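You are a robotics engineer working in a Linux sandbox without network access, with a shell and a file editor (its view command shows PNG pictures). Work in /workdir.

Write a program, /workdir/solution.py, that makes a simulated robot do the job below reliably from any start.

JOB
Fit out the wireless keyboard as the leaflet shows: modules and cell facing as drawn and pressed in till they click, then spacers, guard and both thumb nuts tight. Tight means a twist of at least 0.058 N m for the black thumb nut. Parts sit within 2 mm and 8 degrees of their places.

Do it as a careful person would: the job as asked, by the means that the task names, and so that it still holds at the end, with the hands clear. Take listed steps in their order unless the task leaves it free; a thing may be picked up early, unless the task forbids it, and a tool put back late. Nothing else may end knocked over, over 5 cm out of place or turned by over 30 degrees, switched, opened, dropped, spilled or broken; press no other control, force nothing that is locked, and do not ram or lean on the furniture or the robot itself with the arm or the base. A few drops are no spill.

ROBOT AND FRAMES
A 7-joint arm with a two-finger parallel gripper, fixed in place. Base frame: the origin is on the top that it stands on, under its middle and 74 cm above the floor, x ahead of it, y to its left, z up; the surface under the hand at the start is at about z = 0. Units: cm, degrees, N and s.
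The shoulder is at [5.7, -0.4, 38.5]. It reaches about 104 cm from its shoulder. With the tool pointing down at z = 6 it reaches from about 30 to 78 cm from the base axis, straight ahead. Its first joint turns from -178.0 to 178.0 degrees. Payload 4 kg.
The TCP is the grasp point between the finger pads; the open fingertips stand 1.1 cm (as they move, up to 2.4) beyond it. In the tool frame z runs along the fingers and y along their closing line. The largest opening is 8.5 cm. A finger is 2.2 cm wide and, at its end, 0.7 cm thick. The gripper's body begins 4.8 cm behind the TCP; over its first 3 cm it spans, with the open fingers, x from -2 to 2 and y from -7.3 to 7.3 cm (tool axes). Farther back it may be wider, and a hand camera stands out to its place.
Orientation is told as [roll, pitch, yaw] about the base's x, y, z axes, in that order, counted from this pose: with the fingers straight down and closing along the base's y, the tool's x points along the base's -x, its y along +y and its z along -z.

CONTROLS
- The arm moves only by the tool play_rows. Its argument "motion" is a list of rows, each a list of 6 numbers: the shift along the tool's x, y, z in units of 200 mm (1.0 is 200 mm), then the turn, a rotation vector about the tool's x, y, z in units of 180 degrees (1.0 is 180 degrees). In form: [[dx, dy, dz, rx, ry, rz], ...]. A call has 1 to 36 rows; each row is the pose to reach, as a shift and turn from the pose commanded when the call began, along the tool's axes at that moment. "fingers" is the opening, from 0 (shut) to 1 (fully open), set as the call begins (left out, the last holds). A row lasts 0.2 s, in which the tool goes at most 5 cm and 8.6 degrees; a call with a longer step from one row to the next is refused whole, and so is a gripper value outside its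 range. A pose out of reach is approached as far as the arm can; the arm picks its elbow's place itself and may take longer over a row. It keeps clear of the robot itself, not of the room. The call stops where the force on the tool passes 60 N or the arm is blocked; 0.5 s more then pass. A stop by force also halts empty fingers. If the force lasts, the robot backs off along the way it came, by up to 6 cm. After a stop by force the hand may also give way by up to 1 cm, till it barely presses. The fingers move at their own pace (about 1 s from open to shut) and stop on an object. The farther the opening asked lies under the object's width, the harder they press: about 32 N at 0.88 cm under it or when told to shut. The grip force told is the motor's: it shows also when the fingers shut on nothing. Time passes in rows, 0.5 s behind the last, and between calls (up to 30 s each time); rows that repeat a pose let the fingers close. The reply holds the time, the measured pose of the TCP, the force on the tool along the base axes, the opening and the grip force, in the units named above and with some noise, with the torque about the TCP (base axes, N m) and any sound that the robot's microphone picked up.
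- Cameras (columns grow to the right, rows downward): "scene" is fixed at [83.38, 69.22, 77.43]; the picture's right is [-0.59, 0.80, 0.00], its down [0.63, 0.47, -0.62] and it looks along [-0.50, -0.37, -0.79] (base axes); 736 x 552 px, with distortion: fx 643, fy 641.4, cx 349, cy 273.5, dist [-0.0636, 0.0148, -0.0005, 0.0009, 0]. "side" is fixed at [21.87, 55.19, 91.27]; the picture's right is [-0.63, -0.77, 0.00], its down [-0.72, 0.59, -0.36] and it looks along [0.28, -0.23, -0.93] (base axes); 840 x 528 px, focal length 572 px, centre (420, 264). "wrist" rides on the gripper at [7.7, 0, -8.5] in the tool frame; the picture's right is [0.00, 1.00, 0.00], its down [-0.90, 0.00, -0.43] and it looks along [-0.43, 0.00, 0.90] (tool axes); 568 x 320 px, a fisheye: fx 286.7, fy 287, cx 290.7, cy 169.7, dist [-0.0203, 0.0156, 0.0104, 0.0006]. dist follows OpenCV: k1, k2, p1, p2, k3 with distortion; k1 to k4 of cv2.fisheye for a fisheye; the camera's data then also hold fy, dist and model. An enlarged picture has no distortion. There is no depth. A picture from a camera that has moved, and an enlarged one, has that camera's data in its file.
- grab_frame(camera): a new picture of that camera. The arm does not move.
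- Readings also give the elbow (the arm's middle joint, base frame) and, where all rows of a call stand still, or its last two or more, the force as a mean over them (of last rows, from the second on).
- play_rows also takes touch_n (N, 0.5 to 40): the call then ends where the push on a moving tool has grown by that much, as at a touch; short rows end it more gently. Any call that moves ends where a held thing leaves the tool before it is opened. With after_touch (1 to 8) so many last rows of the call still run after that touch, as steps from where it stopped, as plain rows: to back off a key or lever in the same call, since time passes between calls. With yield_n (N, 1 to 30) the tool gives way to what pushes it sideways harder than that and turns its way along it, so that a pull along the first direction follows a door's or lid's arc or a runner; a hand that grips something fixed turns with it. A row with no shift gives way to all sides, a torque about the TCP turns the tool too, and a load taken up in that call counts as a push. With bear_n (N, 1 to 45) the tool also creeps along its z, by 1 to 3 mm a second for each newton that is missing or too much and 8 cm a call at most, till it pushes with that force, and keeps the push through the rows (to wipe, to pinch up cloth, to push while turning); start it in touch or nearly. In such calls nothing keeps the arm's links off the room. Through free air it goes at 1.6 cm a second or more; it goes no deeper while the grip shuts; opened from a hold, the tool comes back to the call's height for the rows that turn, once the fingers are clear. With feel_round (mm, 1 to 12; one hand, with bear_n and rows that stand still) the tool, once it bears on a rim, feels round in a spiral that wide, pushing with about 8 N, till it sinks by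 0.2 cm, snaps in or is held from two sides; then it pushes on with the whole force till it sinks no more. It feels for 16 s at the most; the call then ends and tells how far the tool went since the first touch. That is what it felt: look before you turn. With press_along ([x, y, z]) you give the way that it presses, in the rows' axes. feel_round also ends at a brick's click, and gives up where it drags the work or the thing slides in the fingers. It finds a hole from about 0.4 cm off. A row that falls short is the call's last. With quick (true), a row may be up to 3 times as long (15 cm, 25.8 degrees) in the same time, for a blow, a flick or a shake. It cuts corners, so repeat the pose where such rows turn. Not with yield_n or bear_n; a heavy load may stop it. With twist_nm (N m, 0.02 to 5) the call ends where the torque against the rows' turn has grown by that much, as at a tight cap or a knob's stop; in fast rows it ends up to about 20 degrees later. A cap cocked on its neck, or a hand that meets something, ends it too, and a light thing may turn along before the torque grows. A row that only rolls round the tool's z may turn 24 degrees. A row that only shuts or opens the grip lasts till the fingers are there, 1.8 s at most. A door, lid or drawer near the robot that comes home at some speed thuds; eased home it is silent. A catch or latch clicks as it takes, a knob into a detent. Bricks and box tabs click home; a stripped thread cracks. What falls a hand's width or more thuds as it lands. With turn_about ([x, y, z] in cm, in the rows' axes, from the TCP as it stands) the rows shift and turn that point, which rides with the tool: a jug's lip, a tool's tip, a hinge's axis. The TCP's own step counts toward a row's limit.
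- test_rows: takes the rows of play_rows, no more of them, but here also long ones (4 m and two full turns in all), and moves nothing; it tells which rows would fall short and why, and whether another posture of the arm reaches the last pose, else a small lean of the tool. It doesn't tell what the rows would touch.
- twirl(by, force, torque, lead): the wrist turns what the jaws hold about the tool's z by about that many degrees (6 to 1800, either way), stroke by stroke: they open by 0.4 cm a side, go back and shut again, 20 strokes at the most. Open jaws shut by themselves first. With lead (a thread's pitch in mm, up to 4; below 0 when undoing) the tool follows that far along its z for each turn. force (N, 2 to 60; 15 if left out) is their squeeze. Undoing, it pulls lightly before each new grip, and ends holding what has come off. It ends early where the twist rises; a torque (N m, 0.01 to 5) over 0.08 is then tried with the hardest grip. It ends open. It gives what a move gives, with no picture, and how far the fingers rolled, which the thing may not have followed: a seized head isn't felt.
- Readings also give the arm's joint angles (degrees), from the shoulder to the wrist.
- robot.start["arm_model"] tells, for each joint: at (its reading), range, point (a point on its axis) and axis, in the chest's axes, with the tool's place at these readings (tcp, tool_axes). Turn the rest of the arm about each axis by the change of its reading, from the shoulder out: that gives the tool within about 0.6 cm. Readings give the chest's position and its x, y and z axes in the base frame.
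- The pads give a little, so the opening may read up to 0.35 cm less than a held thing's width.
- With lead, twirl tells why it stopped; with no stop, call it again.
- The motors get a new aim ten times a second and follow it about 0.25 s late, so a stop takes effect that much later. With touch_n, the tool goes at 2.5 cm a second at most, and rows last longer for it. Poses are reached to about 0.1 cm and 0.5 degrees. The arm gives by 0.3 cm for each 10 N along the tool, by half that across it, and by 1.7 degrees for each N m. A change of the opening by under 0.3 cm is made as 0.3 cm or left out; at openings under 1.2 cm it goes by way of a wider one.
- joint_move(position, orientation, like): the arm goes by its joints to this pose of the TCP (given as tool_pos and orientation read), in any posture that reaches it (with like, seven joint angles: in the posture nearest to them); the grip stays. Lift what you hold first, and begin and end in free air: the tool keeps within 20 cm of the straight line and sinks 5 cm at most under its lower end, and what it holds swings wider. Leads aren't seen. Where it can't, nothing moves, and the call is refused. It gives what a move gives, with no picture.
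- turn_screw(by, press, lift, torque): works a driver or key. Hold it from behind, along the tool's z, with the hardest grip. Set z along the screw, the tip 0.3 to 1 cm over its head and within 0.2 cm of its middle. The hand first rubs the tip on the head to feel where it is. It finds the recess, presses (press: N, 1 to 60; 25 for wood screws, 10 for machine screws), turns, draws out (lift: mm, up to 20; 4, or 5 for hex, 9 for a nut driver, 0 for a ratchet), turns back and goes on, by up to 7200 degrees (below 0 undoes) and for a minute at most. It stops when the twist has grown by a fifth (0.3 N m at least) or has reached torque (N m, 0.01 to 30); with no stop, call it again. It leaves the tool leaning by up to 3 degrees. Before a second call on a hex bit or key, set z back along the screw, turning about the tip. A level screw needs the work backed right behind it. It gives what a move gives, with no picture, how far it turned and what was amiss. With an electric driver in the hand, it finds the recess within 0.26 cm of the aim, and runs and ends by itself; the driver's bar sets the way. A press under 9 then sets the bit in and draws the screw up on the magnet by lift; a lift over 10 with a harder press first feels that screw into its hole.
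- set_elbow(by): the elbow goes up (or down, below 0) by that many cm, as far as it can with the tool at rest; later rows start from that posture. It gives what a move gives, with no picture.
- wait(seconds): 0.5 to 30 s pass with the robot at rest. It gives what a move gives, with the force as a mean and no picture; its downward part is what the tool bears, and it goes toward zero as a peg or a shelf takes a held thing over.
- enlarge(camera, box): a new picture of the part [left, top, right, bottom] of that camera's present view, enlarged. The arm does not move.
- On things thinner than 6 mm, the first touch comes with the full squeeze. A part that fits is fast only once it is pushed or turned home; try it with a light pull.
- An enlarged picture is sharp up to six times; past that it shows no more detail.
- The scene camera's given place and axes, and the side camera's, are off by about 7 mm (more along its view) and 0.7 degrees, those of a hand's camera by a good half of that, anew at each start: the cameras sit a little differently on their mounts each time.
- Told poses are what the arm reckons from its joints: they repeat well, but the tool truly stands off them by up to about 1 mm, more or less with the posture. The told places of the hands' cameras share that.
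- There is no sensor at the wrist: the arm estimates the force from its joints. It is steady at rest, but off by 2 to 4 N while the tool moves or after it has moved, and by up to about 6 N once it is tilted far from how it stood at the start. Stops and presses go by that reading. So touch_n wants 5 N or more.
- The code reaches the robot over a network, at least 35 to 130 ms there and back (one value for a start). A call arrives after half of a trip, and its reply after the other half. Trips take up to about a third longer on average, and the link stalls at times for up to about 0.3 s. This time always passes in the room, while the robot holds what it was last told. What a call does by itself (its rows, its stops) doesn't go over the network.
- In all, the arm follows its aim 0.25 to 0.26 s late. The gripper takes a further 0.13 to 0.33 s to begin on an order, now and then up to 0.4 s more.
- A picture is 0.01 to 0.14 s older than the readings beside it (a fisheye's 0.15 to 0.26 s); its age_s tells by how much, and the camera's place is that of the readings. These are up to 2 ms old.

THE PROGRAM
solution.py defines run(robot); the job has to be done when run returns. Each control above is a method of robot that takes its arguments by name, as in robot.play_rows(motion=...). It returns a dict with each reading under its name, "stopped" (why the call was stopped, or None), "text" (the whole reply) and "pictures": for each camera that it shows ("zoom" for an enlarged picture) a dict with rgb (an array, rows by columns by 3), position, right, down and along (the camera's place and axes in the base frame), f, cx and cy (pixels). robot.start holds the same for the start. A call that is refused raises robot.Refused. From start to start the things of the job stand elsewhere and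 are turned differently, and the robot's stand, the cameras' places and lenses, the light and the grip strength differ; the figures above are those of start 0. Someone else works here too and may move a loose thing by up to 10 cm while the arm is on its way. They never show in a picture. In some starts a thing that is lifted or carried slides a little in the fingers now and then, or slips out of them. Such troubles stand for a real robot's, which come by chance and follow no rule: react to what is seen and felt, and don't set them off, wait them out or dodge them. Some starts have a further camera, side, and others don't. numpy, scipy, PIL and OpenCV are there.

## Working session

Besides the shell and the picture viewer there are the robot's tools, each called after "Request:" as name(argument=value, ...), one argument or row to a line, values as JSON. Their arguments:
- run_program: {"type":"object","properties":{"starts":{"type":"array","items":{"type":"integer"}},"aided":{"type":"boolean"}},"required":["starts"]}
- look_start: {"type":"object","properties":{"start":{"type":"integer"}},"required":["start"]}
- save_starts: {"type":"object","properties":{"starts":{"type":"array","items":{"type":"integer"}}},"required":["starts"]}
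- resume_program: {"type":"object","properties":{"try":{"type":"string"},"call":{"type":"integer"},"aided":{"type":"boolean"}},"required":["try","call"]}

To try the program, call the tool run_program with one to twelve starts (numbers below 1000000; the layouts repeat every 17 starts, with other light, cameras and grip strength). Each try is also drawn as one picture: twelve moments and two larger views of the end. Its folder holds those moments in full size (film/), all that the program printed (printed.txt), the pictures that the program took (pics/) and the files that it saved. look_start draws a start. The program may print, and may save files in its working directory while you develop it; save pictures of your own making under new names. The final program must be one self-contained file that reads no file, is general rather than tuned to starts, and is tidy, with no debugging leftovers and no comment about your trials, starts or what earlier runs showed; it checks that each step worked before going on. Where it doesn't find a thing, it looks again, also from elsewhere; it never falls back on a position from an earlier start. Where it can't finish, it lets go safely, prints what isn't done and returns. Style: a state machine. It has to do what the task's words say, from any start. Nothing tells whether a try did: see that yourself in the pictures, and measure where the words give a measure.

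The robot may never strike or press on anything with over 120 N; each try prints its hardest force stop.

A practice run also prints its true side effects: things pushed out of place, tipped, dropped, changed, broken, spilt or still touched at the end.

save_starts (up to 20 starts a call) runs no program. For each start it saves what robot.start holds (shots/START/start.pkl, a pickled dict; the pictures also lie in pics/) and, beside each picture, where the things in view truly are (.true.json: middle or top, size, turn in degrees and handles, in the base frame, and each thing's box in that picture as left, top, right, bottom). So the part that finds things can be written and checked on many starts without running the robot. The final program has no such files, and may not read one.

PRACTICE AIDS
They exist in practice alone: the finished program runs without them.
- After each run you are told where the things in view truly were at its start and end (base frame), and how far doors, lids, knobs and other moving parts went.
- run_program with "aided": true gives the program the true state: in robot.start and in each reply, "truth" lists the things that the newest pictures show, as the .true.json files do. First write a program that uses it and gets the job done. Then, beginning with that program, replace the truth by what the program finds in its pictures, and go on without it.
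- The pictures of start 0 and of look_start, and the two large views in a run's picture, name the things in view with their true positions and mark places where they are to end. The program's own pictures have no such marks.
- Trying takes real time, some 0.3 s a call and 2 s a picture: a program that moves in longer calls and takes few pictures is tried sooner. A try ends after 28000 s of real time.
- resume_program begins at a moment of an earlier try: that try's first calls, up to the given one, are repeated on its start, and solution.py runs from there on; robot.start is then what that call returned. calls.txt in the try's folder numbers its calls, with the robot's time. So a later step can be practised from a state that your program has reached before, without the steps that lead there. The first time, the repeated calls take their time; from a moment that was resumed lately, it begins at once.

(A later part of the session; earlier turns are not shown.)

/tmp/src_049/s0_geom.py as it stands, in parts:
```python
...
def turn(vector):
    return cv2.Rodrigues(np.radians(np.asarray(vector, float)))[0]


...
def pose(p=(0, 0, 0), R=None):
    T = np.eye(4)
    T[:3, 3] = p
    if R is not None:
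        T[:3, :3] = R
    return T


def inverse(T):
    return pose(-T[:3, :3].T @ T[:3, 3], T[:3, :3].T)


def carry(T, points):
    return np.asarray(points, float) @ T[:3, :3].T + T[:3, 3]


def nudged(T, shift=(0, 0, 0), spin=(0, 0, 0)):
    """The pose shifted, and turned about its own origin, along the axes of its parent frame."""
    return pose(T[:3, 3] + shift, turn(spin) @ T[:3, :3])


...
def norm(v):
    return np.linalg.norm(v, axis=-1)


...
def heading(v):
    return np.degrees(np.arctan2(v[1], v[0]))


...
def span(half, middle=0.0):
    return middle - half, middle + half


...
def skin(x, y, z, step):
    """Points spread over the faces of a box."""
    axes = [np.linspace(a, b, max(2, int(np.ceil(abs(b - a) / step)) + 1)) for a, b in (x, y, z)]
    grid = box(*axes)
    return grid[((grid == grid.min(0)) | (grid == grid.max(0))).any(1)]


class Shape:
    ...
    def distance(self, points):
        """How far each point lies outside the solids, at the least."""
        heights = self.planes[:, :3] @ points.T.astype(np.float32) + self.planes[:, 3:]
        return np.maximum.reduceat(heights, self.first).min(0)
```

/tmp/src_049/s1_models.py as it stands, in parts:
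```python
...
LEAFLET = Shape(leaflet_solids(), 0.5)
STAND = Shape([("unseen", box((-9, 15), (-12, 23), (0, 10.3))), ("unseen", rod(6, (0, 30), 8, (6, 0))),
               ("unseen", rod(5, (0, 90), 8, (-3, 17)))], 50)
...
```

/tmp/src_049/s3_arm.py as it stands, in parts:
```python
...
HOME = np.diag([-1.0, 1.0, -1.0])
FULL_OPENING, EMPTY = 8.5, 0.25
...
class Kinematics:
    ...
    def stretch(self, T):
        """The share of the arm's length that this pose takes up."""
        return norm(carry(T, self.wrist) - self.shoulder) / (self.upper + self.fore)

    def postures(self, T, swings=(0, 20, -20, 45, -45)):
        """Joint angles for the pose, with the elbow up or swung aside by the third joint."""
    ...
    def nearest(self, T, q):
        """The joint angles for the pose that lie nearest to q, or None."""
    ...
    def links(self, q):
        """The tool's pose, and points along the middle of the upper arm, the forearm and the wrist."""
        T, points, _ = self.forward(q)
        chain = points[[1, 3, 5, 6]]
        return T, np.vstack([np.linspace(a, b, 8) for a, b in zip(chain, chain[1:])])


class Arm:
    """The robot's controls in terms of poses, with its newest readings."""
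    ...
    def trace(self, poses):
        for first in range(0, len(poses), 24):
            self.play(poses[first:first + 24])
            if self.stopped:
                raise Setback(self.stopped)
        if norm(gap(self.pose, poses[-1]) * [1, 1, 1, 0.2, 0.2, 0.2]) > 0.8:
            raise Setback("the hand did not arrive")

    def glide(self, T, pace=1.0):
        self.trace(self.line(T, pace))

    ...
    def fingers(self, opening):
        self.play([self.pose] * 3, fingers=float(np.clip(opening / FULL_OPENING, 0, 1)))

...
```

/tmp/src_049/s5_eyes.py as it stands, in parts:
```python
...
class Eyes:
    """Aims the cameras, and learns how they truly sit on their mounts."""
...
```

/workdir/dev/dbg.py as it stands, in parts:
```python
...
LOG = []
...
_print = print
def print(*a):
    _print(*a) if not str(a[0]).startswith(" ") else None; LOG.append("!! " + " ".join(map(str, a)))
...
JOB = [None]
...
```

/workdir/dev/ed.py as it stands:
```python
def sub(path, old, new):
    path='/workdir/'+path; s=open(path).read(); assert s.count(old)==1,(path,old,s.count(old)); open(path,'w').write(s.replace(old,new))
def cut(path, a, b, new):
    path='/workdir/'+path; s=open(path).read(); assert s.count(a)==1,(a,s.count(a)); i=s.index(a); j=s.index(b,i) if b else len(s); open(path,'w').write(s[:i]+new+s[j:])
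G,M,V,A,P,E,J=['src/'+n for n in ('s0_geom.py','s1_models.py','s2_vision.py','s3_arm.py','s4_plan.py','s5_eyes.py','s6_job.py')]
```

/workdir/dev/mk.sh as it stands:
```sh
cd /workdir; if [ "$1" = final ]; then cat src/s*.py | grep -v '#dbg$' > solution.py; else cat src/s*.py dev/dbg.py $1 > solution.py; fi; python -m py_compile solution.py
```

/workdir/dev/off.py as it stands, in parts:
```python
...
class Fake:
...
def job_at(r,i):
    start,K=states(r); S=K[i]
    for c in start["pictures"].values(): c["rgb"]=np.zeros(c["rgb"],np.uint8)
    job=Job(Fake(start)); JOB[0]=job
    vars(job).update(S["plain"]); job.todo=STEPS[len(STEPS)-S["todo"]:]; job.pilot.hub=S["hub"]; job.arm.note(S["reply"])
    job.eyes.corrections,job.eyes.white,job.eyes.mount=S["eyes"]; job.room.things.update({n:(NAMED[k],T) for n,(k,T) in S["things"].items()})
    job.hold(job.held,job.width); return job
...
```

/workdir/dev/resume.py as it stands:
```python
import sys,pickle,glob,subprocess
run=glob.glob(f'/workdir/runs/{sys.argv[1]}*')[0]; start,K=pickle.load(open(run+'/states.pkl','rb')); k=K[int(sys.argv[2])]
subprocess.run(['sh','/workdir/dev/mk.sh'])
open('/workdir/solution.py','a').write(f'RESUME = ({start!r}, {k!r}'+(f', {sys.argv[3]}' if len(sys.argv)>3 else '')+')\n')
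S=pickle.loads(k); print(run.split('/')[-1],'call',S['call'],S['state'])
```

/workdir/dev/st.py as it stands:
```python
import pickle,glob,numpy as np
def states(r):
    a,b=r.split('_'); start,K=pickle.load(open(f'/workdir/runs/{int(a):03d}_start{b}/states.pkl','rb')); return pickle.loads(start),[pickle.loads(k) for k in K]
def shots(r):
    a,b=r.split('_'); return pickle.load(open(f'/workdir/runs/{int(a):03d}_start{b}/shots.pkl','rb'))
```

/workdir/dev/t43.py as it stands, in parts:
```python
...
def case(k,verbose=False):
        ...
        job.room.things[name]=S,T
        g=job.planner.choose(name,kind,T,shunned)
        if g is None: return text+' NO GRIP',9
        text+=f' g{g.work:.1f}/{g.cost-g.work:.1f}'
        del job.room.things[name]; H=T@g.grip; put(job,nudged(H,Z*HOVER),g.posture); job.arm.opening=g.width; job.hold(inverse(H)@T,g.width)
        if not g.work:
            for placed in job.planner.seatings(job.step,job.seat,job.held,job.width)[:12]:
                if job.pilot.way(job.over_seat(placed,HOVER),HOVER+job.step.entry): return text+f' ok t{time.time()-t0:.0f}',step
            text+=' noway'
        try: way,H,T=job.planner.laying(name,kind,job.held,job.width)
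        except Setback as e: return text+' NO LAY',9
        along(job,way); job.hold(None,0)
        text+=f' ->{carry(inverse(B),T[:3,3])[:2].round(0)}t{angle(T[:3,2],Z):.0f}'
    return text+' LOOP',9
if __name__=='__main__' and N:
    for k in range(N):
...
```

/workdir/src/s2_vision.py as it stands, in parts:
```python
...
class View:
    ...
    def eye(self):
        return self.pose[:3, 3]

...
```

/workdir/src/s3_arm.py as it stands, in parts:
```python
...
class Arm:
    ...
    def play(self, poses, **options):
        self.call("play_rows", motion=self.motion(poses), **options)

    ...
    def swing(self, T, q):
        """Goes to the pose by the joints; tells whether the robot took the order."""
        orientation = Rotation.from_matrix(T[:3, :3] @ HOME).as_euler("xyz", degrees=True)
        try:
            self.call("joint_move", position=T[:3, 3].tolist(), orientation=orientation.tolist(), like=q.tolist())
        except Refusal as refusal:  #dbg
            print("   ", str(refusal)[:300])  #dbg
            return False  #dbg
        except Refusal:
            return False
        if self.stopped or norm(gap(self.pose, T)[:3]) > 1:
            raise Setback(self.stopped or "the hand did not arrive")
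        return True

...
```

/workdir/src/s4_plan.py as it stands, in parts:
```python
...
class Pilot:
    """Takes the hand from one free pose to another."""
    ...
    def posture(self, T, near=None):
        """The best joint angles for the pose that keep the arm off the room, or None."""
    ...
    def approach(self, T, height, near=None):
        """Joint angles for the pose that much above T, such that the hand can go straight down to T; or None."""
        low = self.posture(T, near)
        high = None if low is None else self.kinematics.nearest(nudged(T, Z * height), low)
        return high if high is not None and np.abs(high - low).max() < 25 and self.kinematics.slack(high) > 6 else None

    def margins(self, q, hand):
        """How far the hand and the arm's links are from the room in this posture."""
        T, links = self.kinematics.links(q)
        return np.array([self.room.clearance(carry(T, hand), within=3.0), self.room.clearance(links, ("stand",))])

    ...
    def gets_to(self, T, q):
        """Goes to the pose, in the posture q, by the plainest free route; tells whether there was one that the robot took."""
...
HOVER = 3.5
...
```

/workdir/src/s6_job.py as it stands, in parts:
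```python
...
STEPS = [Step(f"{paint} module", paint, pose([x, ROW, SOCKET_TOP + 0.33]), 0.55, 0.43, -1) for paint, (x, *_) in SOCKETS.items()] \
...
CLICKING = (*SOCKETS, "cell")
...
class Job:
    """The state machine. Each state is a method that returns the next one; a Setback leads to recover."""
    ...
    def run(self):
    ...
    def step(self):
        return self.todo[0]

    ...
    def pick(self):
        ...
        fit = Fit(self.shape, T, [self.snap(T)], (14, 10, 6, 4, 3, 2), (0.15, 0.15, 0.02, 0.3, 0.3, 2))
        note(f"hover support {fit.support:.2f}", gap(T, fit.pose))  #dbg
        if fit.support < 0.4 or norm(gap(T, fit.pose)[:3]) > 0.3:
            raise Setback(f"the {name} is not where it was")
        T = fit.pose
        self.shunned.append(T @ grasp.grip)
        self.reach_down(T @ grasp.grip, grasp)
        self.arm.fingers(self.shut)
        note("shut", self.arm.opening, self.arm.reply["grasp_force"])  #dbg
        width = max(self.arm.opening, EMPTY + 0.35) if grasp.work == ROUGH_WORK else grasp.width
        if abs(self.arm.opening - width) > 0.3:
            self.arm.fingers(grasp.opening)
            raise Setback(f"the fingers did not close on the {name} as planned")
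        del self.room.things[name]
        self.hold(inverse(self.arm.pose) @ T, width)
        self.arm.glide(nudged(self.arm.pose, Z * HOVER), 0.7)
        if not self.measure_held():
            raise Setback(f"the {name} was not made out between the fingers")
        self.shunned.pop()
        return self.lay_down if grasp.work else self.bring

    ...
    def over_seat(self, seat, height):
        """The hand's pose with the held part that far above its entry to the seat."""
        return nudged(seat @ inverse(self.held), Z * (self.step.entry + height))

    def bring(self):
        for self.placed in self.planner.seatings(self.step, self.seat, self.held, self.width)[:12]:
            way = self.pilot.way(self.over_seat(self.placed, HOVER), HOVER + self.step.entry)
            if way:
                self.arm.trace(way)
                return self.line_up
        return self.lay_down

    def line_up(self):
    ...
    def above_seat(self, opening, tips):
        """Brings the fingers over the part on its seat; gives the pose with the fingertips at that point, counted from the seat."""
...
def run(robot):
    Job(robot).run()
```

```bash
cd /workdir && grep -c noway /tmp/a1.txt /tmp/a2.txt; grep -h noway /tmp/a1.txt /tmp/a2.txt | cut -c1-200; grep -l "BAD" /tmp/a?.txt; cat > dev/t44.py <<'EOF'
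import sys; sys.argv=['x',sys.argv[1],'0']+sys.argv[2:]; K_=int(sys.argv.pop())
exec(open('/workdir/dev/t43.py').read())
old=Pilot.follows
def follows(self,path):
    def clearance(q): return self.room.clearance(self.kinematics.links(q)[1],("stand",))
    q,margin=self.arm.joints,min(6.0,clearance(self.arm.joints)-0.3); q0=q
    for k,T in enumerate(path):
        p=q; q=self.kinematics.nearest(T,q)
        if q is None or clearance(q)<margin:
            print('  fails at',k,len(path),'from',q0.round(0),'last',p.round(0),None if q is None else (q.round(0),round(clearance(q),1)),T[:3,3].round(1)); return False
    return True
Pilot.follows=follows
oldway=Pilot.way
def way(self,T,d):
    print('way from',self.arm.pose[:3,3].round(1),round(heading(self.arm.pose[:3,0])),'to',T[:3,3].round(1),round(heading(T[:3,0]))); return oldway(self,T,d)
Pilot.way=way
print(case(K_))
EOF
python dev/t44.py $(grep -l BAD /tmp/a?.txt | grep -o '[0-9]') 38 | head -40
```

```text
/tmp/a1.txt:1
/tmp/a2.txt:0
BAD 38 50_131 purple module at [-33.  14.] tilt 0: g1.0/0.2 ->[-24.   1.]t0 g0.0/0.0 noway ->[-24.   1.]t0 g0.0/0.0 noway ->[-24.   1.]t0 g0.0/0.0 noway ->[-24.   1.]t0 g0.0/0.0 noway ->[-24.   1.]t0 
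/tmp/a1.txt
way from [22.5 -6.2  6.2] 134 to [38.3 -8.8  7.3] 120
way from [37.9 -8.3  7.3] 120 to [59.9 12.2  9.2] 135
  fails at 12 20 from [   5.   45.   28.  130.  -68.   21. -158.] last [  48.   73.   78.  103.  -75.   75. -174.] None [54.4  7.4 10.7]
  fails at 11 20 from [   5.   45.   28.  130.  -68.   21. -158.] last [  49.   75.   81.  106.  -77.   78. -174.] None [53.   6.2 10.7]
  fails at 14 22 from [   5.   45.   28.  130.  -68.   21. -158.] last [  48.   73.   78.  103.  -75.   75. -174.] None [54.4  7.4 10.7]
  fails at 4 64 from [   5.   45.   28.  130.  -68.   21. -158.] last [  32.   69.   73.  130.  -84.   63. -174.] None [38.6 -7.5  7.7]
  fails at 3 53 from [   5.   45.   28.  130.  -68.   21. -158.] last [  20.   51.   47.  129.  -76.   36. -174.] None [39.  -7.1  7.9]
  fails at 6 66 from [   5.   45.   28.  130.  -68.   21. -158.] last [  36.   78.   90.  130.  -81.   82. -174.] None [38.6 -7.5 10.7]
way from [37.9 -8.3  7.3] 120 to [37.9 -8.3  7.4] 123
way from [37.9 -8.3  7.3] 123 to [59.9 12.2  9.2] 135
  fails at 12 20 from [   5.   45.   28.  130.  -68.   21. -155.] last [  48.   73.   78.  103.  -75.   75. -174.] None [54.4  7.4 10.7]
  fails at 11 20 from [   5.   45.   28.  130.  -68.   21. -155.] last [  48.   72.   78.  106.  -75.   74. -174.] None [53.   6.2 10.7]
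  fails at 14 22 from [   5.   45.   28.  130.  -68.   21. -155.] last [  48.   73.   78.  103.  -75.   75. -174.] None [54.4  7.4 10.7]
  fails at 4 64 from [   5.   45.   28.  130.  -68.   21. -155.] last [  24.   56.   55.  130.  -79.   44. -174.] None [38.6 -7.5  7.7]
  fails at 4 53 from [   5.   45.   28.  130.  -68.   21. -155.] last [  31.   63.   67.  129.  -81.   56. -174.] None [39.3 -6.8  8. ]
  fails at 6 66 from [   5.   45.   28.  130.  -68.   21. -155.] last [  33.   64.   76.  130.  -77.   63. -174.] None [38.6 -7.5 10.7]
way from [37.9 -8.3  7.3] 123 to [37.9 -8.3  7.4] 123
way from [37.9 -8.3  7.3] 123 to [59.9 12.2  9.2] 135
  fails at 12 20 from [   5.   45.   28.  130.  -68.   21. -155.] last [  48.   73.   78.  103.  -75.   75. -174.] None [54.4  7.4 10.7]
  fails at 11 20 from [   5.   45.   28.  130.  -68.   21. -155.] last [  48.   72.   78.  106.  -75.   74. -174.] None [53.   6.2 10.7]
  fails at 14 22 from [   5.   45.   28.  130.  -68.   21. -155.] last [  48.   73.   78.  103.  -75.   75. -174.] None [54.4  7.4 10.7]
  fails at 4 64 from [   5.   45.   28.  130.  -68.   21. -155.] last [  24.   56.   55.  130.  -79.   44. -174.] None [38.6 -7.5  7.7]
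  fails at 4 53 from [   5.   45.   28.  130.  -68.   21. -155.] last [  31.   63.   67.  129.  -81.   56. -174.] None [39.3 -6.8  8. ]
  fails at 6 66 from [   5.   45.   28.  130.  -68.   21. -155.] last [  33.   64.   76.  130.  -77.   63. -174.] None [38.6 -7.5 10.7]
way from [37.9 -8.3  7.3] 123 to [37.9 -8.3  7.4] 123
way from [37.9 -8.3  7.3] 123 to [59.9 12.2  9.2] 135
  fails at 12 20 from [   5.   45.   28.  130.  -68.   21. -155.] last [  48.   73.   78.  103.  -75.   75. -174.] None [54.4  7.4 10.7]
  fails at 11 20 from [   5.   45.   28.  130.  -68.   21. -155.] last [  48.   72.   78.  106.  -75.   74. -174.] None [53.   6.2 10.7]
  fails at 14 22 from [   5.   45.   28.  130.  -68.   21. -155.] last [  48.   73.   78.  103.  -75.   75. -174.] None [54.4  7.4 10.7]
  fails at 4 64 from [   5.   45.   28.  130.  -68.   21. -155.] last [  24.   56.   55.  130.  -79.   44. -174.] None [38.6 -7.5  7.7]
  fails at 4 53 from [   5.   45.   28.  130.  -68.   21. -155.] last [  31.   63.   67.  129.  -81.   56. -174.] None [39.3 -6.8  8. ]
  fails at 6 66 from [   5.   45.   28.  130.  -68.   21. -155.] last [  33.   64.   76.  130.  -77.   63. -174.] None [38.6 -7.5 10.7]
way from [37.9 -8.3  7.3] 123 to [37.9 -8.3  7.4] 123
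way from [37.9 -8.3  7.3] 123 to [59.9 12.2  9.2] 135
  fails at 12 20 from [   5.   45.   28.  130.  -68.   21. -155.] last [  48.   73.   78.  103.  -75.   75. -174.] None [54.4  7.4 10.7]
  fails at 11 20 from [   5.   45.   28.  130.  -68.   21. -155.] last [  48.   72.   78.  106.  -75.   74. -174.] None [53.   6.2 10.7]
  fails at 14 22 from [   5.   45.   28.  130.  -68.   21. -155.] last [  48.   73.   78.  103.  -75.   75. -174.] None [54.4  7.4 10.7]
  fails at 4 64 from [   5.   45.   28.  130.  -68.   21. -155.] last [  24.   56.   55.  130.  -79.   44. -174.] None [38.6 -7.5  7.7]
  fails at 4 53 from [   5.   45.   28.  130.  -68.   21. -155.] last [  31.   63.   67.  129.  -81.   56. -174.] None [39.3 -6.8  8. ]
  fails at 6 66 from [   5.   45.   28.  130.  -68.   21. -155.] last [  33.   64.   76.  130.  -77.   63. -174.] None [38.6 -7.5 10.7]
```

```bash
cd /workdir && python - <<'EOF'
exec(open('/workdir/dev/ed.py').read())
sub(J,'''        for self.placed in self.planner.seatings(self.step, self.seat, self.held, self.width)[:12]:
            way = self.pilot.way(self.over_seat(self.placed, HOVER), HOVER + self.step.entry)
            if way:
                self.arm.trace(way)
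                return self.line_up
        return self.lay_down
''','''        """Carries the part low over the board to its seat; where the arm has to change its posture, it goes by the joints."""
        entry, seatings = self.step.entry, self.planner.seatings(self.step, self.seat, self.held, self.width)[:12]
        for self.placed in seatings:
            way = self.pilot.way(self.over_seat(self.placed, HOVER), HOVER + entry)
            if way:
                self.arm.trace(way)
                return self.line_up
        for self.placed in seatings:
            q = self.pilot.approach(self.over_seat(self.placed, -entry), HOVER + entry, self.arm.joints)
            if q is not None and self.pilot.gets_to(self.over_seat(self.placed, HOVER), q):
                return self.line_up
        return self.lay_down
''')
sub(J,'''        self.shunned.pop()
        return self.lay_down''','''        if self.picks < 4:
            self.shunned.pop()
        return self.lay_down''')
EOF
python - <<'EOF'
s=open('/workdir/dev/t43.py').read()
s=s.replace("""            text+=' noway'
""","""            text+=' noway'
            job.arm.swing=lambda T,q: True
            if job.bring()==job.line_up: return text+' by joints',3
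""")
open('/workdir/dev/t43.py','w').write(s)
EOF
python dev/t44.py 1 38 | tail -2; (timeout 540 python dev/t43.py 3 1000 nut,spacer > /tmp/a1.txt 2>&1 &) ; timeout 540 python dev/t43.py 4 1000 > /tmp/a2.txt 2>&1; cat /tmp/a1.txt /tmp/a2.txt | wc -l; grep -h "BAD\|long\|Error" /tmp/a1.txt /tmp/a2.txt
```

```text
  fails at 6 66 from [   5.   45.   28.  130.  -68.   21. -158.] last [  36.   78.   90.  130.  -81.   82. -174.] None [38.6 -7.5 10.7]
('38 50_131 purple module at [-33.  14.] tilt 0: g1.0/0.2 ->[-24.   1.]t0 g0.0/0.0 noway by joints', 3)
324
```

```bash
cd /workdir && sh dev/mk.sh && python dev/resume.py 050_start126 76
```

```text
050_start126 call 503 begin_step
```

Request:
resume_program(
  try="050_start126",
  call=503,
)

```text
start 126: the program ran to its end; ended at 1420 s after 97 calls; force stops 0; side effects: none; picture: runs/051_start126/film.png
truly, at the start (base frame, cm): clear guard plate middle [24.7, 45.0, 1.9], turned 90.0 degrees; brass spacer middle [43.0, 61.8, 2.0], turned -100.0 degrees; brass spacer middle [45.6, 70.0, 1.0], turned -52.0 degrees; blue controller module middle [19.2, 29.9, 0.5], turned 170.0 degrees; red radio module middle [43.2, 25.3, 1.6], turned 80.0 degrees; purple display module middle [26.9, 31.1, 1.6], turned -166.0 degrees; green cell middle [42.0, 29.8, 1.7], turned -86.0 degrees; black thumb nut middle [20.2, 67.9, 0.8], turned -90.0 degrees; black thumb nut middle [23.2, 62.1, 1.7], turned -14.0 degrees; wireless keyboard middle [37.4, 45.0, 3.0], turned 90.0 degrees; green kit board middle [33.2, 45.0, 1.0], turned 90.0 degrees; leaflet middle [7.3, 48.2, 13.3], turned 92.0 degrees
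truly, at the end (base frame, cm): clear guard plate middle [33.8, 45.1, 4.3], turned 90.0 degrees; brass spacer middle [33.8, 54.4, 3.2], turned -89.0 degrees; brass spacer middle [33.8, 35.6, 3.2], turned 30.0 degrees; blue controller module middle [33.8, 43.4, 3.0], turned 90.0 degrees; red radio module middle [33.8, 47.4, 2.9], turned 90.0 degrees; purple display module middle [33.8, 51.0, 2.9], turned 90.0 degrees; green cell middle [33.8, 39.2, 3.1], turned 90.0 degrees; black thumb nut middle [33.8, 54.4, 5.1], turned 169.0 degrees; black thumb nut middle [33.8, 35.6, 5.1], turned -46.0 degrees; wireless keyboard middle [37.4, 45.0, 3.0], turned 90.0 degrees; green kit board middle [33.2, 45.0, 1.0], turned 90.0 degrees; leaflet middle [7.3, 48.2, 13.3], turned 92.0 degrees
The keyboard is fitted out.
```

```bash
cd /workdir && cat > dev/t45.py <<'EOF'
exec(open('/workdir/dev/off.py').read())
RUNS=['50_%d'%s for s in range(126,138)]+['49_%d'%s for s in range(121,126)]
for r in RUNS:
    start,K=states(r); i=[j for j,S in enumerate(K) if S['state']=='begin_step'][0]
    job=job_at(r,i); B=inverse(job.kit)
    print(r,int(r[3:])%17,'base in kit',B[:2,3].round(1),'yaw',round(heading(B[:3,0])),'shoulder',carry(B,job.pilot.kinematics.shoulder).round(1),'hand0',carry(B,start['tool_pos']).round(1),start['tool_pos'],start['orientation'],'scene',carry(B,start['pictures']['scene']['position']).round(0),list(start['pictures']), 'leaflet',carry(B,job.room.things['leaflet'][1][:3,3]).round(0))
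EOF
python dev/t45.py
```

```text
50_126 7 base in kit [-44.9  33.3] yaw -90 shoulder [-45.3  26.9  38.5] hand0 [-12.7  -0.   27.4] [33.2, 32.23, 27.43] [0.0, 0.0, 0.0] scene [ 47. -29.  84.] ['scene', 'wrist', 'side'] leaflet [ 3. 16.  0.]
50_127 8 base in kit [-45.   33.2] yaw -45 shoulder [-41.2  28.7  38.4] hand0 [-32.8 -19.8  34.7] [46.03, -28.83, 34.7] [0.1, 0.0, 0.0] scene [ 46. -37.  72.] ['scene', 'wrist', 'side'] leaflet [ 0. 17.  0.]
50_128 9 base in kit [45. 33.] yaw 180 shoulder [38.7 33.5 38.5] hand0 [ 1.2  0.6 32.6] [43.81, 32.46, 32.61] [-0.1, 0.0, 0.0] scene [ 55. -46.  61.] ['scene', 'wrist', 'side'] leaflet [-7. 17.  0.]
50_129 10 base in kit [-45.   33.2] yaw -45 shoulder [-41.3  28.8  38.4] hand0 [-4.7 -3.3 26.4] [54.31, 2.65, 26.4] [0.0, -0.1, -0.1] scene [-69. -29.  58.] ['scene', 'wrist', 'side'] leaflet [-2. 16.  0.]
50_130 11 base in kit [-45.   28.2] yaw -45 shoulder [-41.1  23.6  38.5] hand0 [-23.7 -20.4  35.5] [49.42, -19.22, 35.47] [0.0, 0.0, 0.0] scene [ 53. -48.  61.] ['scene', 'wrist', 'side'] leaflet [ 7. 17.  0.]
50_131 12 base in kit [-44.9  33.2] yaw -45 shoulder [-41.1  28.7  38.5] hand0 [-27.5 -20.6  30.9] [50.41, -25.64, 30.91] [0.0, 0.1, 0.1] scene [ 44. -54.  58.] ['scene', 'wrist', 'side'] leaflet [-4. 15.  0.]
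50_132 13 base in kit [-35.1  28.1] yaw -45 shoulder [-30.8  23.3  38.5] hand0 [18.8 30.5 31. ] [36.46, 39.76, 30.97] [0.0, 0.0, 0.0] scene [ 45. -39.  77.] ['scene', 'wrist', 'side'] leaflet [ 3. 17.  0.]
50_133 14 base in kit [44.9 33.2] yaw -180 shoulder [38.4 33.3 38.5] hand0 [ 27.1 -17.7  31.1] [17.89, 50.94, 31.06] [0.0, 0.0, 0.0] scene [-61. -46.  63.] ['scene', 'wrist', 'side'] leaflet [-10.  16.   0.]
50_134 15 base in kit [-45.3  37.9] yaw -90 shoulder [-45.2  31.4  38.5] hand0 [ 0.7 37.2 34.4] [0.91, 46.0, 34.41] [0.1, 0.0, 0.0] scene [ 49. -30.  70.] ['scene', 'wrist', 'side'] leaflet [-11.  16.   0.]
50_135 16 base in kit [-45.   23.1] yaw -45 shoulder [-41.1  18.4  38.5] hand0 [-21.2 -25.8  27.9] [51.39, -17.74, 27.98] [0.0, 0.0, 0.0] scene [ 48. -26.  80.] ['scene', 'wrist', 'side'] leaflet [-5. 16.  0.]
50_136 0 base in kit [45.  33.3] yaw -180 shoulder [38.4 33.4 38.4] hand0 [ 34.3 -14.9  25.7] [10.8, 48.1, 25.78] [0.1, 0.0, 0.0] scene [-42. -50.  72.] ['scene', 'wrist', 'side'] leaflet [ 1. 17.  0.]
50_137 1 base in kit [44.9 33.2] yaw -180 shoulder [38.4 33.3 38.5] hand0 [ 29.9 -11.2  28.1] [14.98, 44.34, 28.11] [0.0, 0.0, 0.1] scene [-30. -51.  82.] ['scene', 'wrist', 'side'] leaflet [-7. 17.  0.]
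49_121 2 base in kit [-45.1  33.1] yaw -45 shoulder [-41.4  28.7  38.4] hand0 [-37.2 -10.1  30.7] [36.11, -24.97, 30.73] [0.0, 0.0, 0.1] scene [ 38. -33.  88.] ['scene', 'wrist', 'side'] leaflet [-0. 17.  0.]
49_122 3 base in kit [45.  33.2] yaw -180 shoulder [38.6 33.6 38.4] hand0 [ 2.5 -0.7 31. ] [42.51, 33.86, 30.99] [0.0, 0.0, 0.0] scene [-37. -39.  83.] ['scene', 'wrist', 'side'] leaflet [-6. 16.  0.]
49_123 4 base in kit [-45.1  33.1] yaw -45 shoulder [-41.   28.4  38.5] hand0 [ 5.2 20.  28. ] [44.83, 26.25, 28.03] [0.0, 0.0, 0.0] scene [ 49. -43.  71.] ['scene', 'wrist', 'side'] leaflet [10. 15.  0.]
49_124 5 base in kit [-45.1  32.9] yaw -45 shoulder [-41.3  28.4  38.5] hand0 [-22.9 -16.6  29.4] [50.71, -19.54, 29.33] [0.0, 0.0, 0.0] scene [ 51. -26.  80.] ['scene', 'wrist', 'side'] leaflet [ 8. 16.  0.]
49_125 6 base in kit [-39.9  38.2] yaw -90 shoulder [-40.4  32.   38.5] hand0 [-10.7  -2.7  26.7] [40.86, 29.36, 26.67] [0.0, 0.0, 0.0] scene [ 35. -40.  83.] ['scene', 'wrist', 'side'] leaflet [ 2. 17.  0.]
```

```bash
cd /workdir && cat > dev/t46.py <<'EOF'
"""kinematic dry run of the whole job for other stands"""
exec(open('/workdir/dev/off.py').read())
import time,types
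RUNS=['50_%d'%s for s in range(126,138)]+['49_%d'%s for s in range(121,126)]
TRUE={}
class Fit:
    def __init__(s,shape,T,views,*a,**k): s.pose,s.support,s.credit,s.certainty=T,1.0,30.0,np.eye(6)
slide_onto=lambda shape,T,*a:(T,1.0)
sweep_level=lambda shape,T,*a:[TRUE['leaflet']] if shape is LEAFLET else [T]
follow=lambda kind,view,T,hand:Fit(None,T,None)
def blobs(kind,views,room,middle,radius):
    return [(1,T[:3,3]) for n,T in TRUE.items() if n!='leaflet' and KIND[n]==kind and np.abs(T[:2,3]-middle[:2]).max()<radius]
def recognise(kind,views,spot,ground):
    n=min((n for n in TRUE if n!='leaflet' and KIND[n]==kind),key=lambda n:norm(TRUE[n][:3,3]-spot)); f=Fit(None,TRUE[n],None); f.credit*=norm(TRUE[n][:3,3]-spot)<3; LAST[0]=n; return f
LAST=[None]; KIND={s.name:s.kind for s in STEPS}
def snap(self,point,radius):
    P=self.arm.pose@self.mount
    return types.SimpleNamespace(eye=P[:3,3],told=P,pose=P,masks=[],sample=lambda p:np.ones((1,3,3)),project=lambda p:np.zeros((3,2)))
Eyes.snap=snap; Eyes.solve_mount=lambda s,sightings,kit:(INFO.__setitem__('sight',len(sightings)),kit)[1]; INFO={}
Job.stands=lambda *a:True
def call(self,control,**kw):
    self.stopped=None; K=JOB[0].pilot.kinematics
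    if control=='joint_move':
        self.pose=pose(kw['position'],Rotation.from_euler('xyz',kw['orientation'],degrees=True).as_matrix()@HOME); self.joints=np.array(kw['like'])
    if control=='play_rows':
        P=self.pose
        if 'fingers' in kw: self.opening=max(kw['fingers']*FULL_OPENING,INFO.get('width',0))
        for row in kw['motion']:
            T=P@pose(np.array(row[:3])*20,turn(np.array(row[3:])*180)); q=K.nearest(T,self.joints)
            if q is None: self.stopped='short'; return
            self.pose,self.joints=T,q
    if control=='twirl': self.stopped='twist'
    self.reply['grasp_force']=0
Arm.call=call
rd=Job.reach_down
def reach_down(self,T,grasp): self.arm.glide(T); INFO['width']=grasp.width
Job.reach_down=reach_down
lg=Job.let_go
def let_go(self):
    INFO['width']=0; T=self.arm.pose@self.held; lg(self); return T
Job.let_go=let_go
ld=Job.lay_down
def lay_down(self):
    r=ld(self); n=min((n for n in TRUE if KIND.get(n)==self.step.kind),key=lambda n:norm(TRUE[n][:3,3]-INFO['from'])); TRUE[n]=self.last_seen; INFO['lays']=INFO.get('lays',0)+1; return r
Job.lay_down=lay_down
pk=Job.pick
def pick(self): INFO['from']=self.room.things[self.step.name][1][:3,3]; return pk(self)
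Job.pick=pick
def set_down(self):
    self.arm.glide(self.over_seat(self.placed,self.step.landing-self.step.entry)); self.let_go()
    del TRUE[min((n for n in TRUE if KIND.get(n)==self.step.kind),key=lambda n:norm(TRUE[n][:3,3]-INFO['from']))]
    if self.step.kind in CLICKING: self.arm.glide(self.above_seat(0,Z*0.5)); self.arm.glide(nudged(self.arm.pose,Z*HOVER)); self.arm.fingers(4)
    return self.check
Job.set_down=set_down
keep=lambda *a:None
MSG=[]
def print(*a): MSG.append(' '.join(map(str,a)))
def case(seed,base=None):
    dice=np.random.default_rng(seed); r=RUNS[dice.integers(17)]; start,K=states(r)
    if base is None:
        side=dice.choice([-1,1]); base=(side*dice.choice([30,35,40,45,50]),dice.choice([8,13,18,23,28,33,38,43])+0.2,dice.choice([0,-45,-90] if side<0 else [180,-135,-90]))
    kit=inverse(pose([*base[:2],0],turn(Z*base[2])))
    for c in start["pictures"].values(): c["rgb"]=np.zeros(c["rgb"],np.uint8)
    job=Job(Fake(start)); JOB[0]=job; job.eyes.find_board=lambda c:kit
    ref=job_at(r,[j for j,S in enumerate(K) if S['state']=='begin_step'][0]); JOB[0]=job
    M=kit@inverse(ref.kit); TRUE.clear(); INFO.clear(); MSG.clear(); LOG.clear()
    TRUE.update({n:M@T for n,(s,T) in ref.room.things.items() if n in KIND or n=='leaflet'})
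    for _ in range(2000):
        if STAND.distance(carry(TRUE['leaflet'],LEAFLET.dots)).min()>1: break
        TRUE['leaflet']=kit@pose([dice.uniform(-11,11),16.5,0],turn(Z*dice.uniform(-8,8)))
    else: return None
    if any(STAND.distance(T[None,:3,3])[0]<3 for n,T in TRUE.items() if n!='leaflet') or STAND.distance(carry(kit,skin(span(29),span(11.5),(0,1),1))).min()<0: return None
    t=time.time(); job.run()
    return f"{'ok ' if not job.todo else 'BAD'} seed {seed} {r} base {base} sight {INFO.get('sight')} lays {INFO.get('lays',0)} t {time.time()-t:.0f} "+' | '.join(dict.fromkeys(MSG[:-1] if not job.todo else MSG))
if __name__=='__main__' and len(sys.argv)>2:
    for seed in range(int(sys.argv[1]),int(sys.argv[2])):
        s=case(seed)
        if s: _print(s.replace('np.int64','').replace('np.float64',''),flush=True)
EOF
(timeout 500 python dev/t46.py 0 100 > /tmp/a1.txt 2>&1 &) ; timeout 500 python dev/t46.py 100 200 > /tmp/a2.txt 2>&1; cat /tmp/a1.txt /tmp/a2.txt | cut -c1-330
```

```text
BAD seed 1 50_134 base ((45), (43.2), (180)) sight 8 lays 0 t 3 calibrate: there is no free way to a pose | Not done: blue module, red module, purple module, cell, left spacer, right spacer, guard, left thumb nut, right thumb nut
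ok  seed 4 49_121 base ((50), (28.2), (-90)) sight 8 lays 5 t 24 pick: short
ok  seed 5 50_137 base ((30), (38.2), (-135)) sight 8 lays 1 t 13 
ok  seed 7 49_125 base ((45), (43.2), (-135)) sight 8 lays 1 t 12 
ok  seed 8 49_121 base ((-35), (43.2), (0)) sight 8 lays 4 t 18 
ok  seed 9 50_133 base ((50), (18.2), (180)) sight 8 lays 3 t 19 
ok  seed 11 50_128 base ((-45), (23.2), (-45)) sight 8 lays 3 t 22 
BAD seed 12 50_136 base ((-50), (43.2), (0)) sight None lays 0 t 23 find_kit: there is no free way to a pose | finish: there is no free way to a pose | Not done: blue module, red module, purple module, cell, left spacer, right spacer, guard, left thumb nut, right thumb nut
BAD seed 13 49_124 base ((50), (38.2), (180)) sight 8 lays 0 t 3 calibrate: there is no free way to a pose | Not done: blue module, red module, purple module, cell, left spacer, right spacer, guard, left thumb nut, right thumb nut
ok  seed 14 50_128 base ((45), (18.2), (180)) sight 8 lays 4 t 22 
ok  seed 15 49_124 base ((45), (38.2), (180)) sight 8 lays 3 t 14 
ok  seed 16 50_135 base ((50), (23.2), (-90)) sight 8 lays 4 t 18 
ok  seed 18 49_124 base ((-35), (33.2), (-90)) sight 8 lays 3 t 15 
ok  seed 19 50_136 base ((-35), (43.2), (-45)) sight 8 lays 2 t 14 
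ok  seed 21 50_131 base ((35), (28.2), (-135)) sight 8 lays 4 t 21 
ok  seed 25 50_134 base ((-50), (8.2), (0)) sight 8 lays 3 t 16 
BAD seed 28 50_137 base ((35), (43.2), (-90)) sight None lays 0 t 12 find_kit: there is no free way to a pose | finish: there is no free way to a pose | Not done: blue module, red module, purple module, cell, left spacer, right spacer, guard, left thumb nut, right thumb nut
ok  seed 29 49_124 base ((-40), (28.2), (0)) sight 8 lays 3 t 15 
ok  seed 30 50_127 base ((-45), (23.2), (-45)) sight 8 lays 1 t 13 
ok  seed 32 49_123 base ((-50), (28.2), (-45)) sight 8 lays 4 t 17 
ok  seed 34 50_127 base ((-30), (38.2), (0)) sight 8 lays 1 t 12 
ok  seed 36 50_132 base ((-40), (23.2), (-45)) sight 8 lays 2 t 14 
ok  seed 37 50_128 base ((45), (33.2), (180)) sight 8 lays 2 t 20 
ok  seed 40 50_135 base ((30), (33.2), (-135)) sight 8 lays 2 t 18 
BAD seed 41 50_137 base ((50), (38.2), (-90)) sight None lays 0 t 7 find_kit: there is no free way to a pose | finish: there is no free way to a pose | Not done: blue module, red module, purple module, cell, left spacer, right spacer, guard, left thumb nut, right thumb nut
ok  seed 42 50_127 base ((45), (23.2), (-135)) sight 8 lays 2 t 14 
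ok  seed 44 50_137 base ((-50), (18.2), (-45)) sight 8 lays 1 t 12 
ok  seed 45 49_124 base ((45), (28.2), (-135)) sight 8 lays 3 t 14 
ok  seed 47 50_127 base ((40), (38.2), (-135)) sight 8 lays 1 t 10 
ok  seed 49 50_126 base ((-50), (28.2), (0)) sight 8 lays 5 t 29 
ok  seed 50 49_122 base ((45), (38.2), (-90)) sight 8 lays 2 t 13 
ok  seed 51 50_132 base ((50), (18.2), (-135)) sight 8 lays 3 t 18 
ok  seed 101 50_131 base ((45), (18.2), (180)) sight 8 lays 4 t 20 
BAD seed 102 50_133 base ((-40), (28.2), (0)) sight None lays 0 t 11 find_kit: there is no free way to a pose | finish: there is no free way to a pose | Not done: blue module, red module, purple module, cell, left spacer, right spacer, guard, left thumb nut, right thumb nut
BAD seed 105 50_130 base ((50), (43.2), (-90)) sight 7 lays 0 t 3 calibrate: there is no free way to a pose | Not done: blue module, red module, purple module, cell, left spacer, right spacer, guard, left thumb nut, right thumb nut
ok  seed 107 50_127 base ((50), (23.2), (-90)) sight 8 lays 2 t 14 
ok  seed 108 50_126 base ((50), (33.2), (180)) sight 8 lays 5 t 23 
ok  seed 109 50_135 base ((35), (38.2), (-135)) sight 8 lays 1 t 14 
ok  seed 110 50_136 base ((45), (28.2), (180)) sight 8 lays 2 t 16 
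ok  seed 112 50_129 base ((-45), (38.2), (-45)) sight 8 lays 2 t 13 
ok  seed 114 50_128 base ((50), (13.2), (180)) sight 8 lays 4 t 24 
ok  seed 116 50_130 base ((-40), (43.2), (0)) sight 8 lays 2 t 14 
ok  seed 118 50_132 base ((45), (43.2), (-135)) sight 8 lays 3 t 17 
ok  seed 119 50_133 base ((40), (33.2), (-135)) sight 8 lays 3 t 16 
BAD seed 124 49_123 base ((50), (38.2), (-135)) sight 8 lays 1 t 5 lay_down: there is no free place to lay the part down | finish: there is no free place to lay the part down | Not done: purple module, cell, left spacer, right spacer, guard, left thumb nut, right thumb nut
ok  seed 128 49_121 base ((45), (23.2), (-90)) sight 8 lays 5 t 21 
ok  seed 131 50_133 base ((35), (28.2), (-135)) sight 8 lays 3 t 27 
ok  seed 132 49_123 base ((-30), (38.2), (0)) sight 8 lays 1 t 13 
ok  seed 134 49_122 base ((40), (28.2), (-135)) sight 8 lays 1 t 14 
ok  seed 135 50_134 base ((50), (18.2), (180)) sight 8 lays 3 t 20 
ok  seed 136 49_125 base ((-45), (8.2), (0)) sight 7 lays 3 t 16 
ok  seed 138 50_136 base ((45), (38.2), (-135)) sight 8 lays 3 t 17 
ok  seed 139 50_133 base ((-45), (28.2), (-45)) sight 8 lays 3 t 21 
BAD seed 140 50_136 base ((45), (28.2), (-90)) sight None lays 0 t 13 find_kit: there is no free way to a pose | finish: there is no free way to a pose | Not done: blue module, red module, purple module, cell, left spacer, right spacer, guard, left thumb nut, right thumb nut
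BAD seed 141 50_132 base ((45), (43.2), (-90)) sight None lays 0 t 11 find_kit: there is no free way to a pose | finish: there is no free way to a pose | Not done: blue module, red module, purple module, cell, left spacer, right spacer, guard, left thumb nut, right thumb nut
BAD seed 143 49_124 base ((-45), (43.2), (0)) sight 8 lays 0 t 3 calibrate: there is no free way to a pose | Not done: blue module, red module, purple module, cell, left spacer, right spacer, guard, left thumb nut, right thumb nut
ok  seed 147 50_126 base ((40), (38.2), (-135)) sight 8 lays 4 t 24 
ok  seed 148 50_127 base ((40), (28.2), (-90)) sight 8 lays 2 t 13 
ok  seed 149 50_131 base ((-50), (18.2), (-45)) sight 8 lays 3 t 20 
BAD seed 150 50_134 base ((-40), (43.2), (0)) sight None lays 0 t 12 find_kit: there is no free way to a pose | finish: there is no free way to a pose | Not done: blue module, red module, purple module, cell, left spacer, right spacer, guard, left thumb nut, right thumb nut
BAD seed 153 50_137 base ((45), (28.2), (-90)) sight None lays 0 t 12 find_kit: there is no free way to a pose | finish: there is no free way to a pose | Not done: blue module, red module, purple module, cell, left spacer, right spacer, guard, left thumb nut, right thumb nut
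ok  seed 154 50_131 base ((40), (33.2), (-90)) sight 8 lays 3 t 18 
ok  seed 155 50_127 base ((-50), (38.2), (-45)) sight 8 lays 4 t 20 
```

```bash
cd /workdir && cat > dev/t47.py <<'EOF'
import sys; seeds=[int(a) for a in sys.argv[1:]]; sys.argv=['x']
exec(open('/workdir/dev/t46.py').read())
import traceback
tr=Pilot.travel
def travel(self,T,q=None):
    try: tr(self,T,q)
    except Setback:
        B=inverse(JOB[0].kit); qq=self.posture(T,self.arm.joints) if q is None else q
        hand=self.hand()
        if not INFO.get('said'):
            _print('  from',sys._getframe(1).f_code.co_name,'hand at',carry(B,self.arm.pose[:3,3]).round(0),'q',self.arm.joints.round(0),'margins',self.margins(self.arm.joints,hand).round(1),'to',carry(B,T[:3,3]).round(0),'stretch',round(self.kinematics.stretch(T),2),'postures',len(list(self.kinematics.postures(T))),None if qq is None else (qq.round(0),self.margins(qq,hand).round(1)),'hub',self.hub)
            INFO['said']=1
        raise
Pilot.travel=travel
for s in seeds: _print(case(s)[:150])
EOF
python dev/t47.py 1 13 105 143 12 28 41 102 140 141 150 153
```

```text
  from find_leaflet hand at [-1. -1. 14.] q [ 48.  54.   0.  72.  -0.  54. 162.] margins [3. 8.] to [-0. -4. 30.] stretch 0.99 postures 0 None hub [50.32 47.13  0.   57.92 -0.   74.95 39.7 ]
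BAD seed 1 50_134 base (np.int64(45), np.float64(43.2), np.int64(180)) sight 8 lays 0 t 3 calibrate: there is no free way to a pose | Not done: blue m
  from find_leaflet hand at [-1. -1. 14.] q [ 41.  54.   0.  72.   0.  54. 169.] margins [3. 8.] to [-0. -4. 30.] stretch 0.99 postures 0 None hub [43.72 46.78  0.   58.61 -0.01 74.6  46.28]
BAD seed 13 49_124 base (np.int64(50), np.float64(38.2), np.int64(180)) sight 8 lays 0 t 3 calibrate: there is no free way to a pose | Not done: blue 
  from find_leaflet hand at [-1. -1. 14.] q [-61.  61. -20.  60.  20.  62. 162.] margins [3. 8.] to [ 0. -4. 30.] stretch 1.02 postures 0 None hub [-50.62  53.19   0.    45.48  -0.    81.34  50.61]
BAD seed 105 50_130 base (np.int64(50), np.float64(43.2), np.int64(-90)) sight 7 lays 0 t 3 calibrate: there is no free way to a pose | Not done: blue
  from find_leaflet hand at [ 1. -1. 14.] q [ -48.   54.    0.   72.    0.   53. -162.] margins [3. 8.] to [-0. -4. 30.] stretch 0.99 postures 0 None hub [-50.56  47.19   0.    57.79   0.    75.02 -39.45]
BAD seed 143 49_124 base (np.int64(-45), np.float64(43.2), np.int64(0)) sight 8 lays 0 t 3 calibrate: there is no free way to a pose | Not done: blue 
  from find_kit hand at [-39.  91.  37.] q [78. 26. -9. 80.  4. 74. 92.] margins [ 3. -9.] to [ 0. -4. 36.] stretch 0.95 postures 9 (array([-47.,  52.,   0.,  33.,  -0.,  95., -43.]), array([3., 8.])) hub [-47.12  52.7    0.    46.5   -0.01  80.8  -42.87]
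BAD seed 12 50_136 base (np.int64(-50), np.float64(43.2), np.int64(0)) sight None lays 0 t 21 find_kit: there is no free way to a pose | finish: there
  from find_kit hand at [79. 28. 37.] q [72. 22. -9. 86.  3. 72. 99.] margins [-7.8 -6.9] to [ 0. -4. 36.] stretch 0.82 postures 9 (array([-40.,  34.,   0.,  68.,  -0.,  78.,  40.]), array([3., 8.])) hub [-40.47  37.2    0.    77.35  -0.    65.45  40.47]
BAD seed 28 50_137 base (np.int64(35), np.float64(43.2), np.int64(-90)) sight None lays 0 t 11 find_kit: there is no free way to a pose | finish: ther
  from find_kit hand at [94. 23. 37.] q [72. 22. -9. 86.  3. 72. 99.] margins [ 3.  -6.9] to [ 0. -4. 36.] stretch 0.92 postures 9 (array([-54.,  46.,   0.,  45.,  -0.,  89.,  54.]), array([3., 8.])) hub [-54.2   47.93   0.    56.33  -0.    75.75  54.21]
BAD seed 41 50_137 base (np.int64(50), np.float64(38.2), np.int64(-90)) sight None lays 0 t 7 find_kit: there is no free way to a pose | finish: there
  from find_kit hand at [-22.  79.  37.] q [ 82.  31.   9.  72.  -5.  78. 107.] margins [ 1.5 -7.8] to [ 0. -4. 36.] stretch 0.74 postures 9 (array([-44.,  24.,   0.,  85.,   0.,  71., -46.]), array([3., 8.])) hub [-43.57  28.49   0.    93.21   0.    58.3  -46.44]
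BAD seed 102 50_133 base (np.int64(-40), np.float64(28.2), np.int64(0)) sight None lays 0 t 11 find_kit: there is no free way to a pose | finish: ther
  from find_kit hand at [93. 17. 37.] q [78. 26. -9. 80.  4. 74. 92.] margins [ 3.  -7.4] to [ 0. -4. 36.] stretch 0.8 postures 9 (array([-60.,  31.,   0.,  73.,  -0.,  76.,  60.]), array([3., 8.])) hub [-59.96  34.73   0.    81.94  -0.    63.34  59.96]
BAD seed 140 50_136 base (np.int64(45), np.float64(28.2), np.int64(-90)) sight None lays 0 t 13 find_kit: there is no free way to a pose | finish: the
  from find_kit hand at [85.  7. 37.] q [ 48.  28.  -7.  76.   3.  76. 125.] margins [-3.  -6.2] to [ 0. -4. 36.] stretch 0.91 postures 9 (array([-48.,  45.,   0.,  48.,   0.,  87.,  48.]), array([3., 8.])) hub [-47.62  46.81   0.    58.59   0.    74.6   47.62]
BAD seed 141 50_132 base (np.int64(45), np.float64(43.2), np.int64(-90)) sight None lays 0 t 10 find_kit: there is no free way to a pose | finish: the
  from find_kit hand at [-39.  89.  37.] q [92. 23. -7. 85.  3. 73. 81.] margins [ 3.  -7.5] to [ 0. -4. 36.] stretch 0.88 postures 9 (array([-54.,  40.,   0.,  57.,  -0.,  83., -36.]), array([3., 8.])) hub [-54.32  42.67   0.    66.8   -0.01  70.53 -35.66]
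BAD seed 150 50_134 base (np.int64(-40), np.float64(43.2), np.int64(0)) sight None lays 0 t 12 find_kit: there is no free way to a pose | finish: ther
  from find_kit hand at [89. 13. 37.] q [72. 22. -9. 86.  3. 72. 99.] margins [ 1.7 -7.6] to [ 0. -4. 36.] stretch 0.8 postures 9 (array([-60.,  31.,   0.,  73.,  -0.,  76.,  60.]), array([3., 8.])) hub [-59.92  34.73   0.    81.99  -0.    63.29  59.93]
BAD seed 153 50_137 base (np.int64(45), np.float64(28.2), np.int64(-90)) sight None lays 0 t 12 find_kit: there is no free way to a pose | finish: the
```

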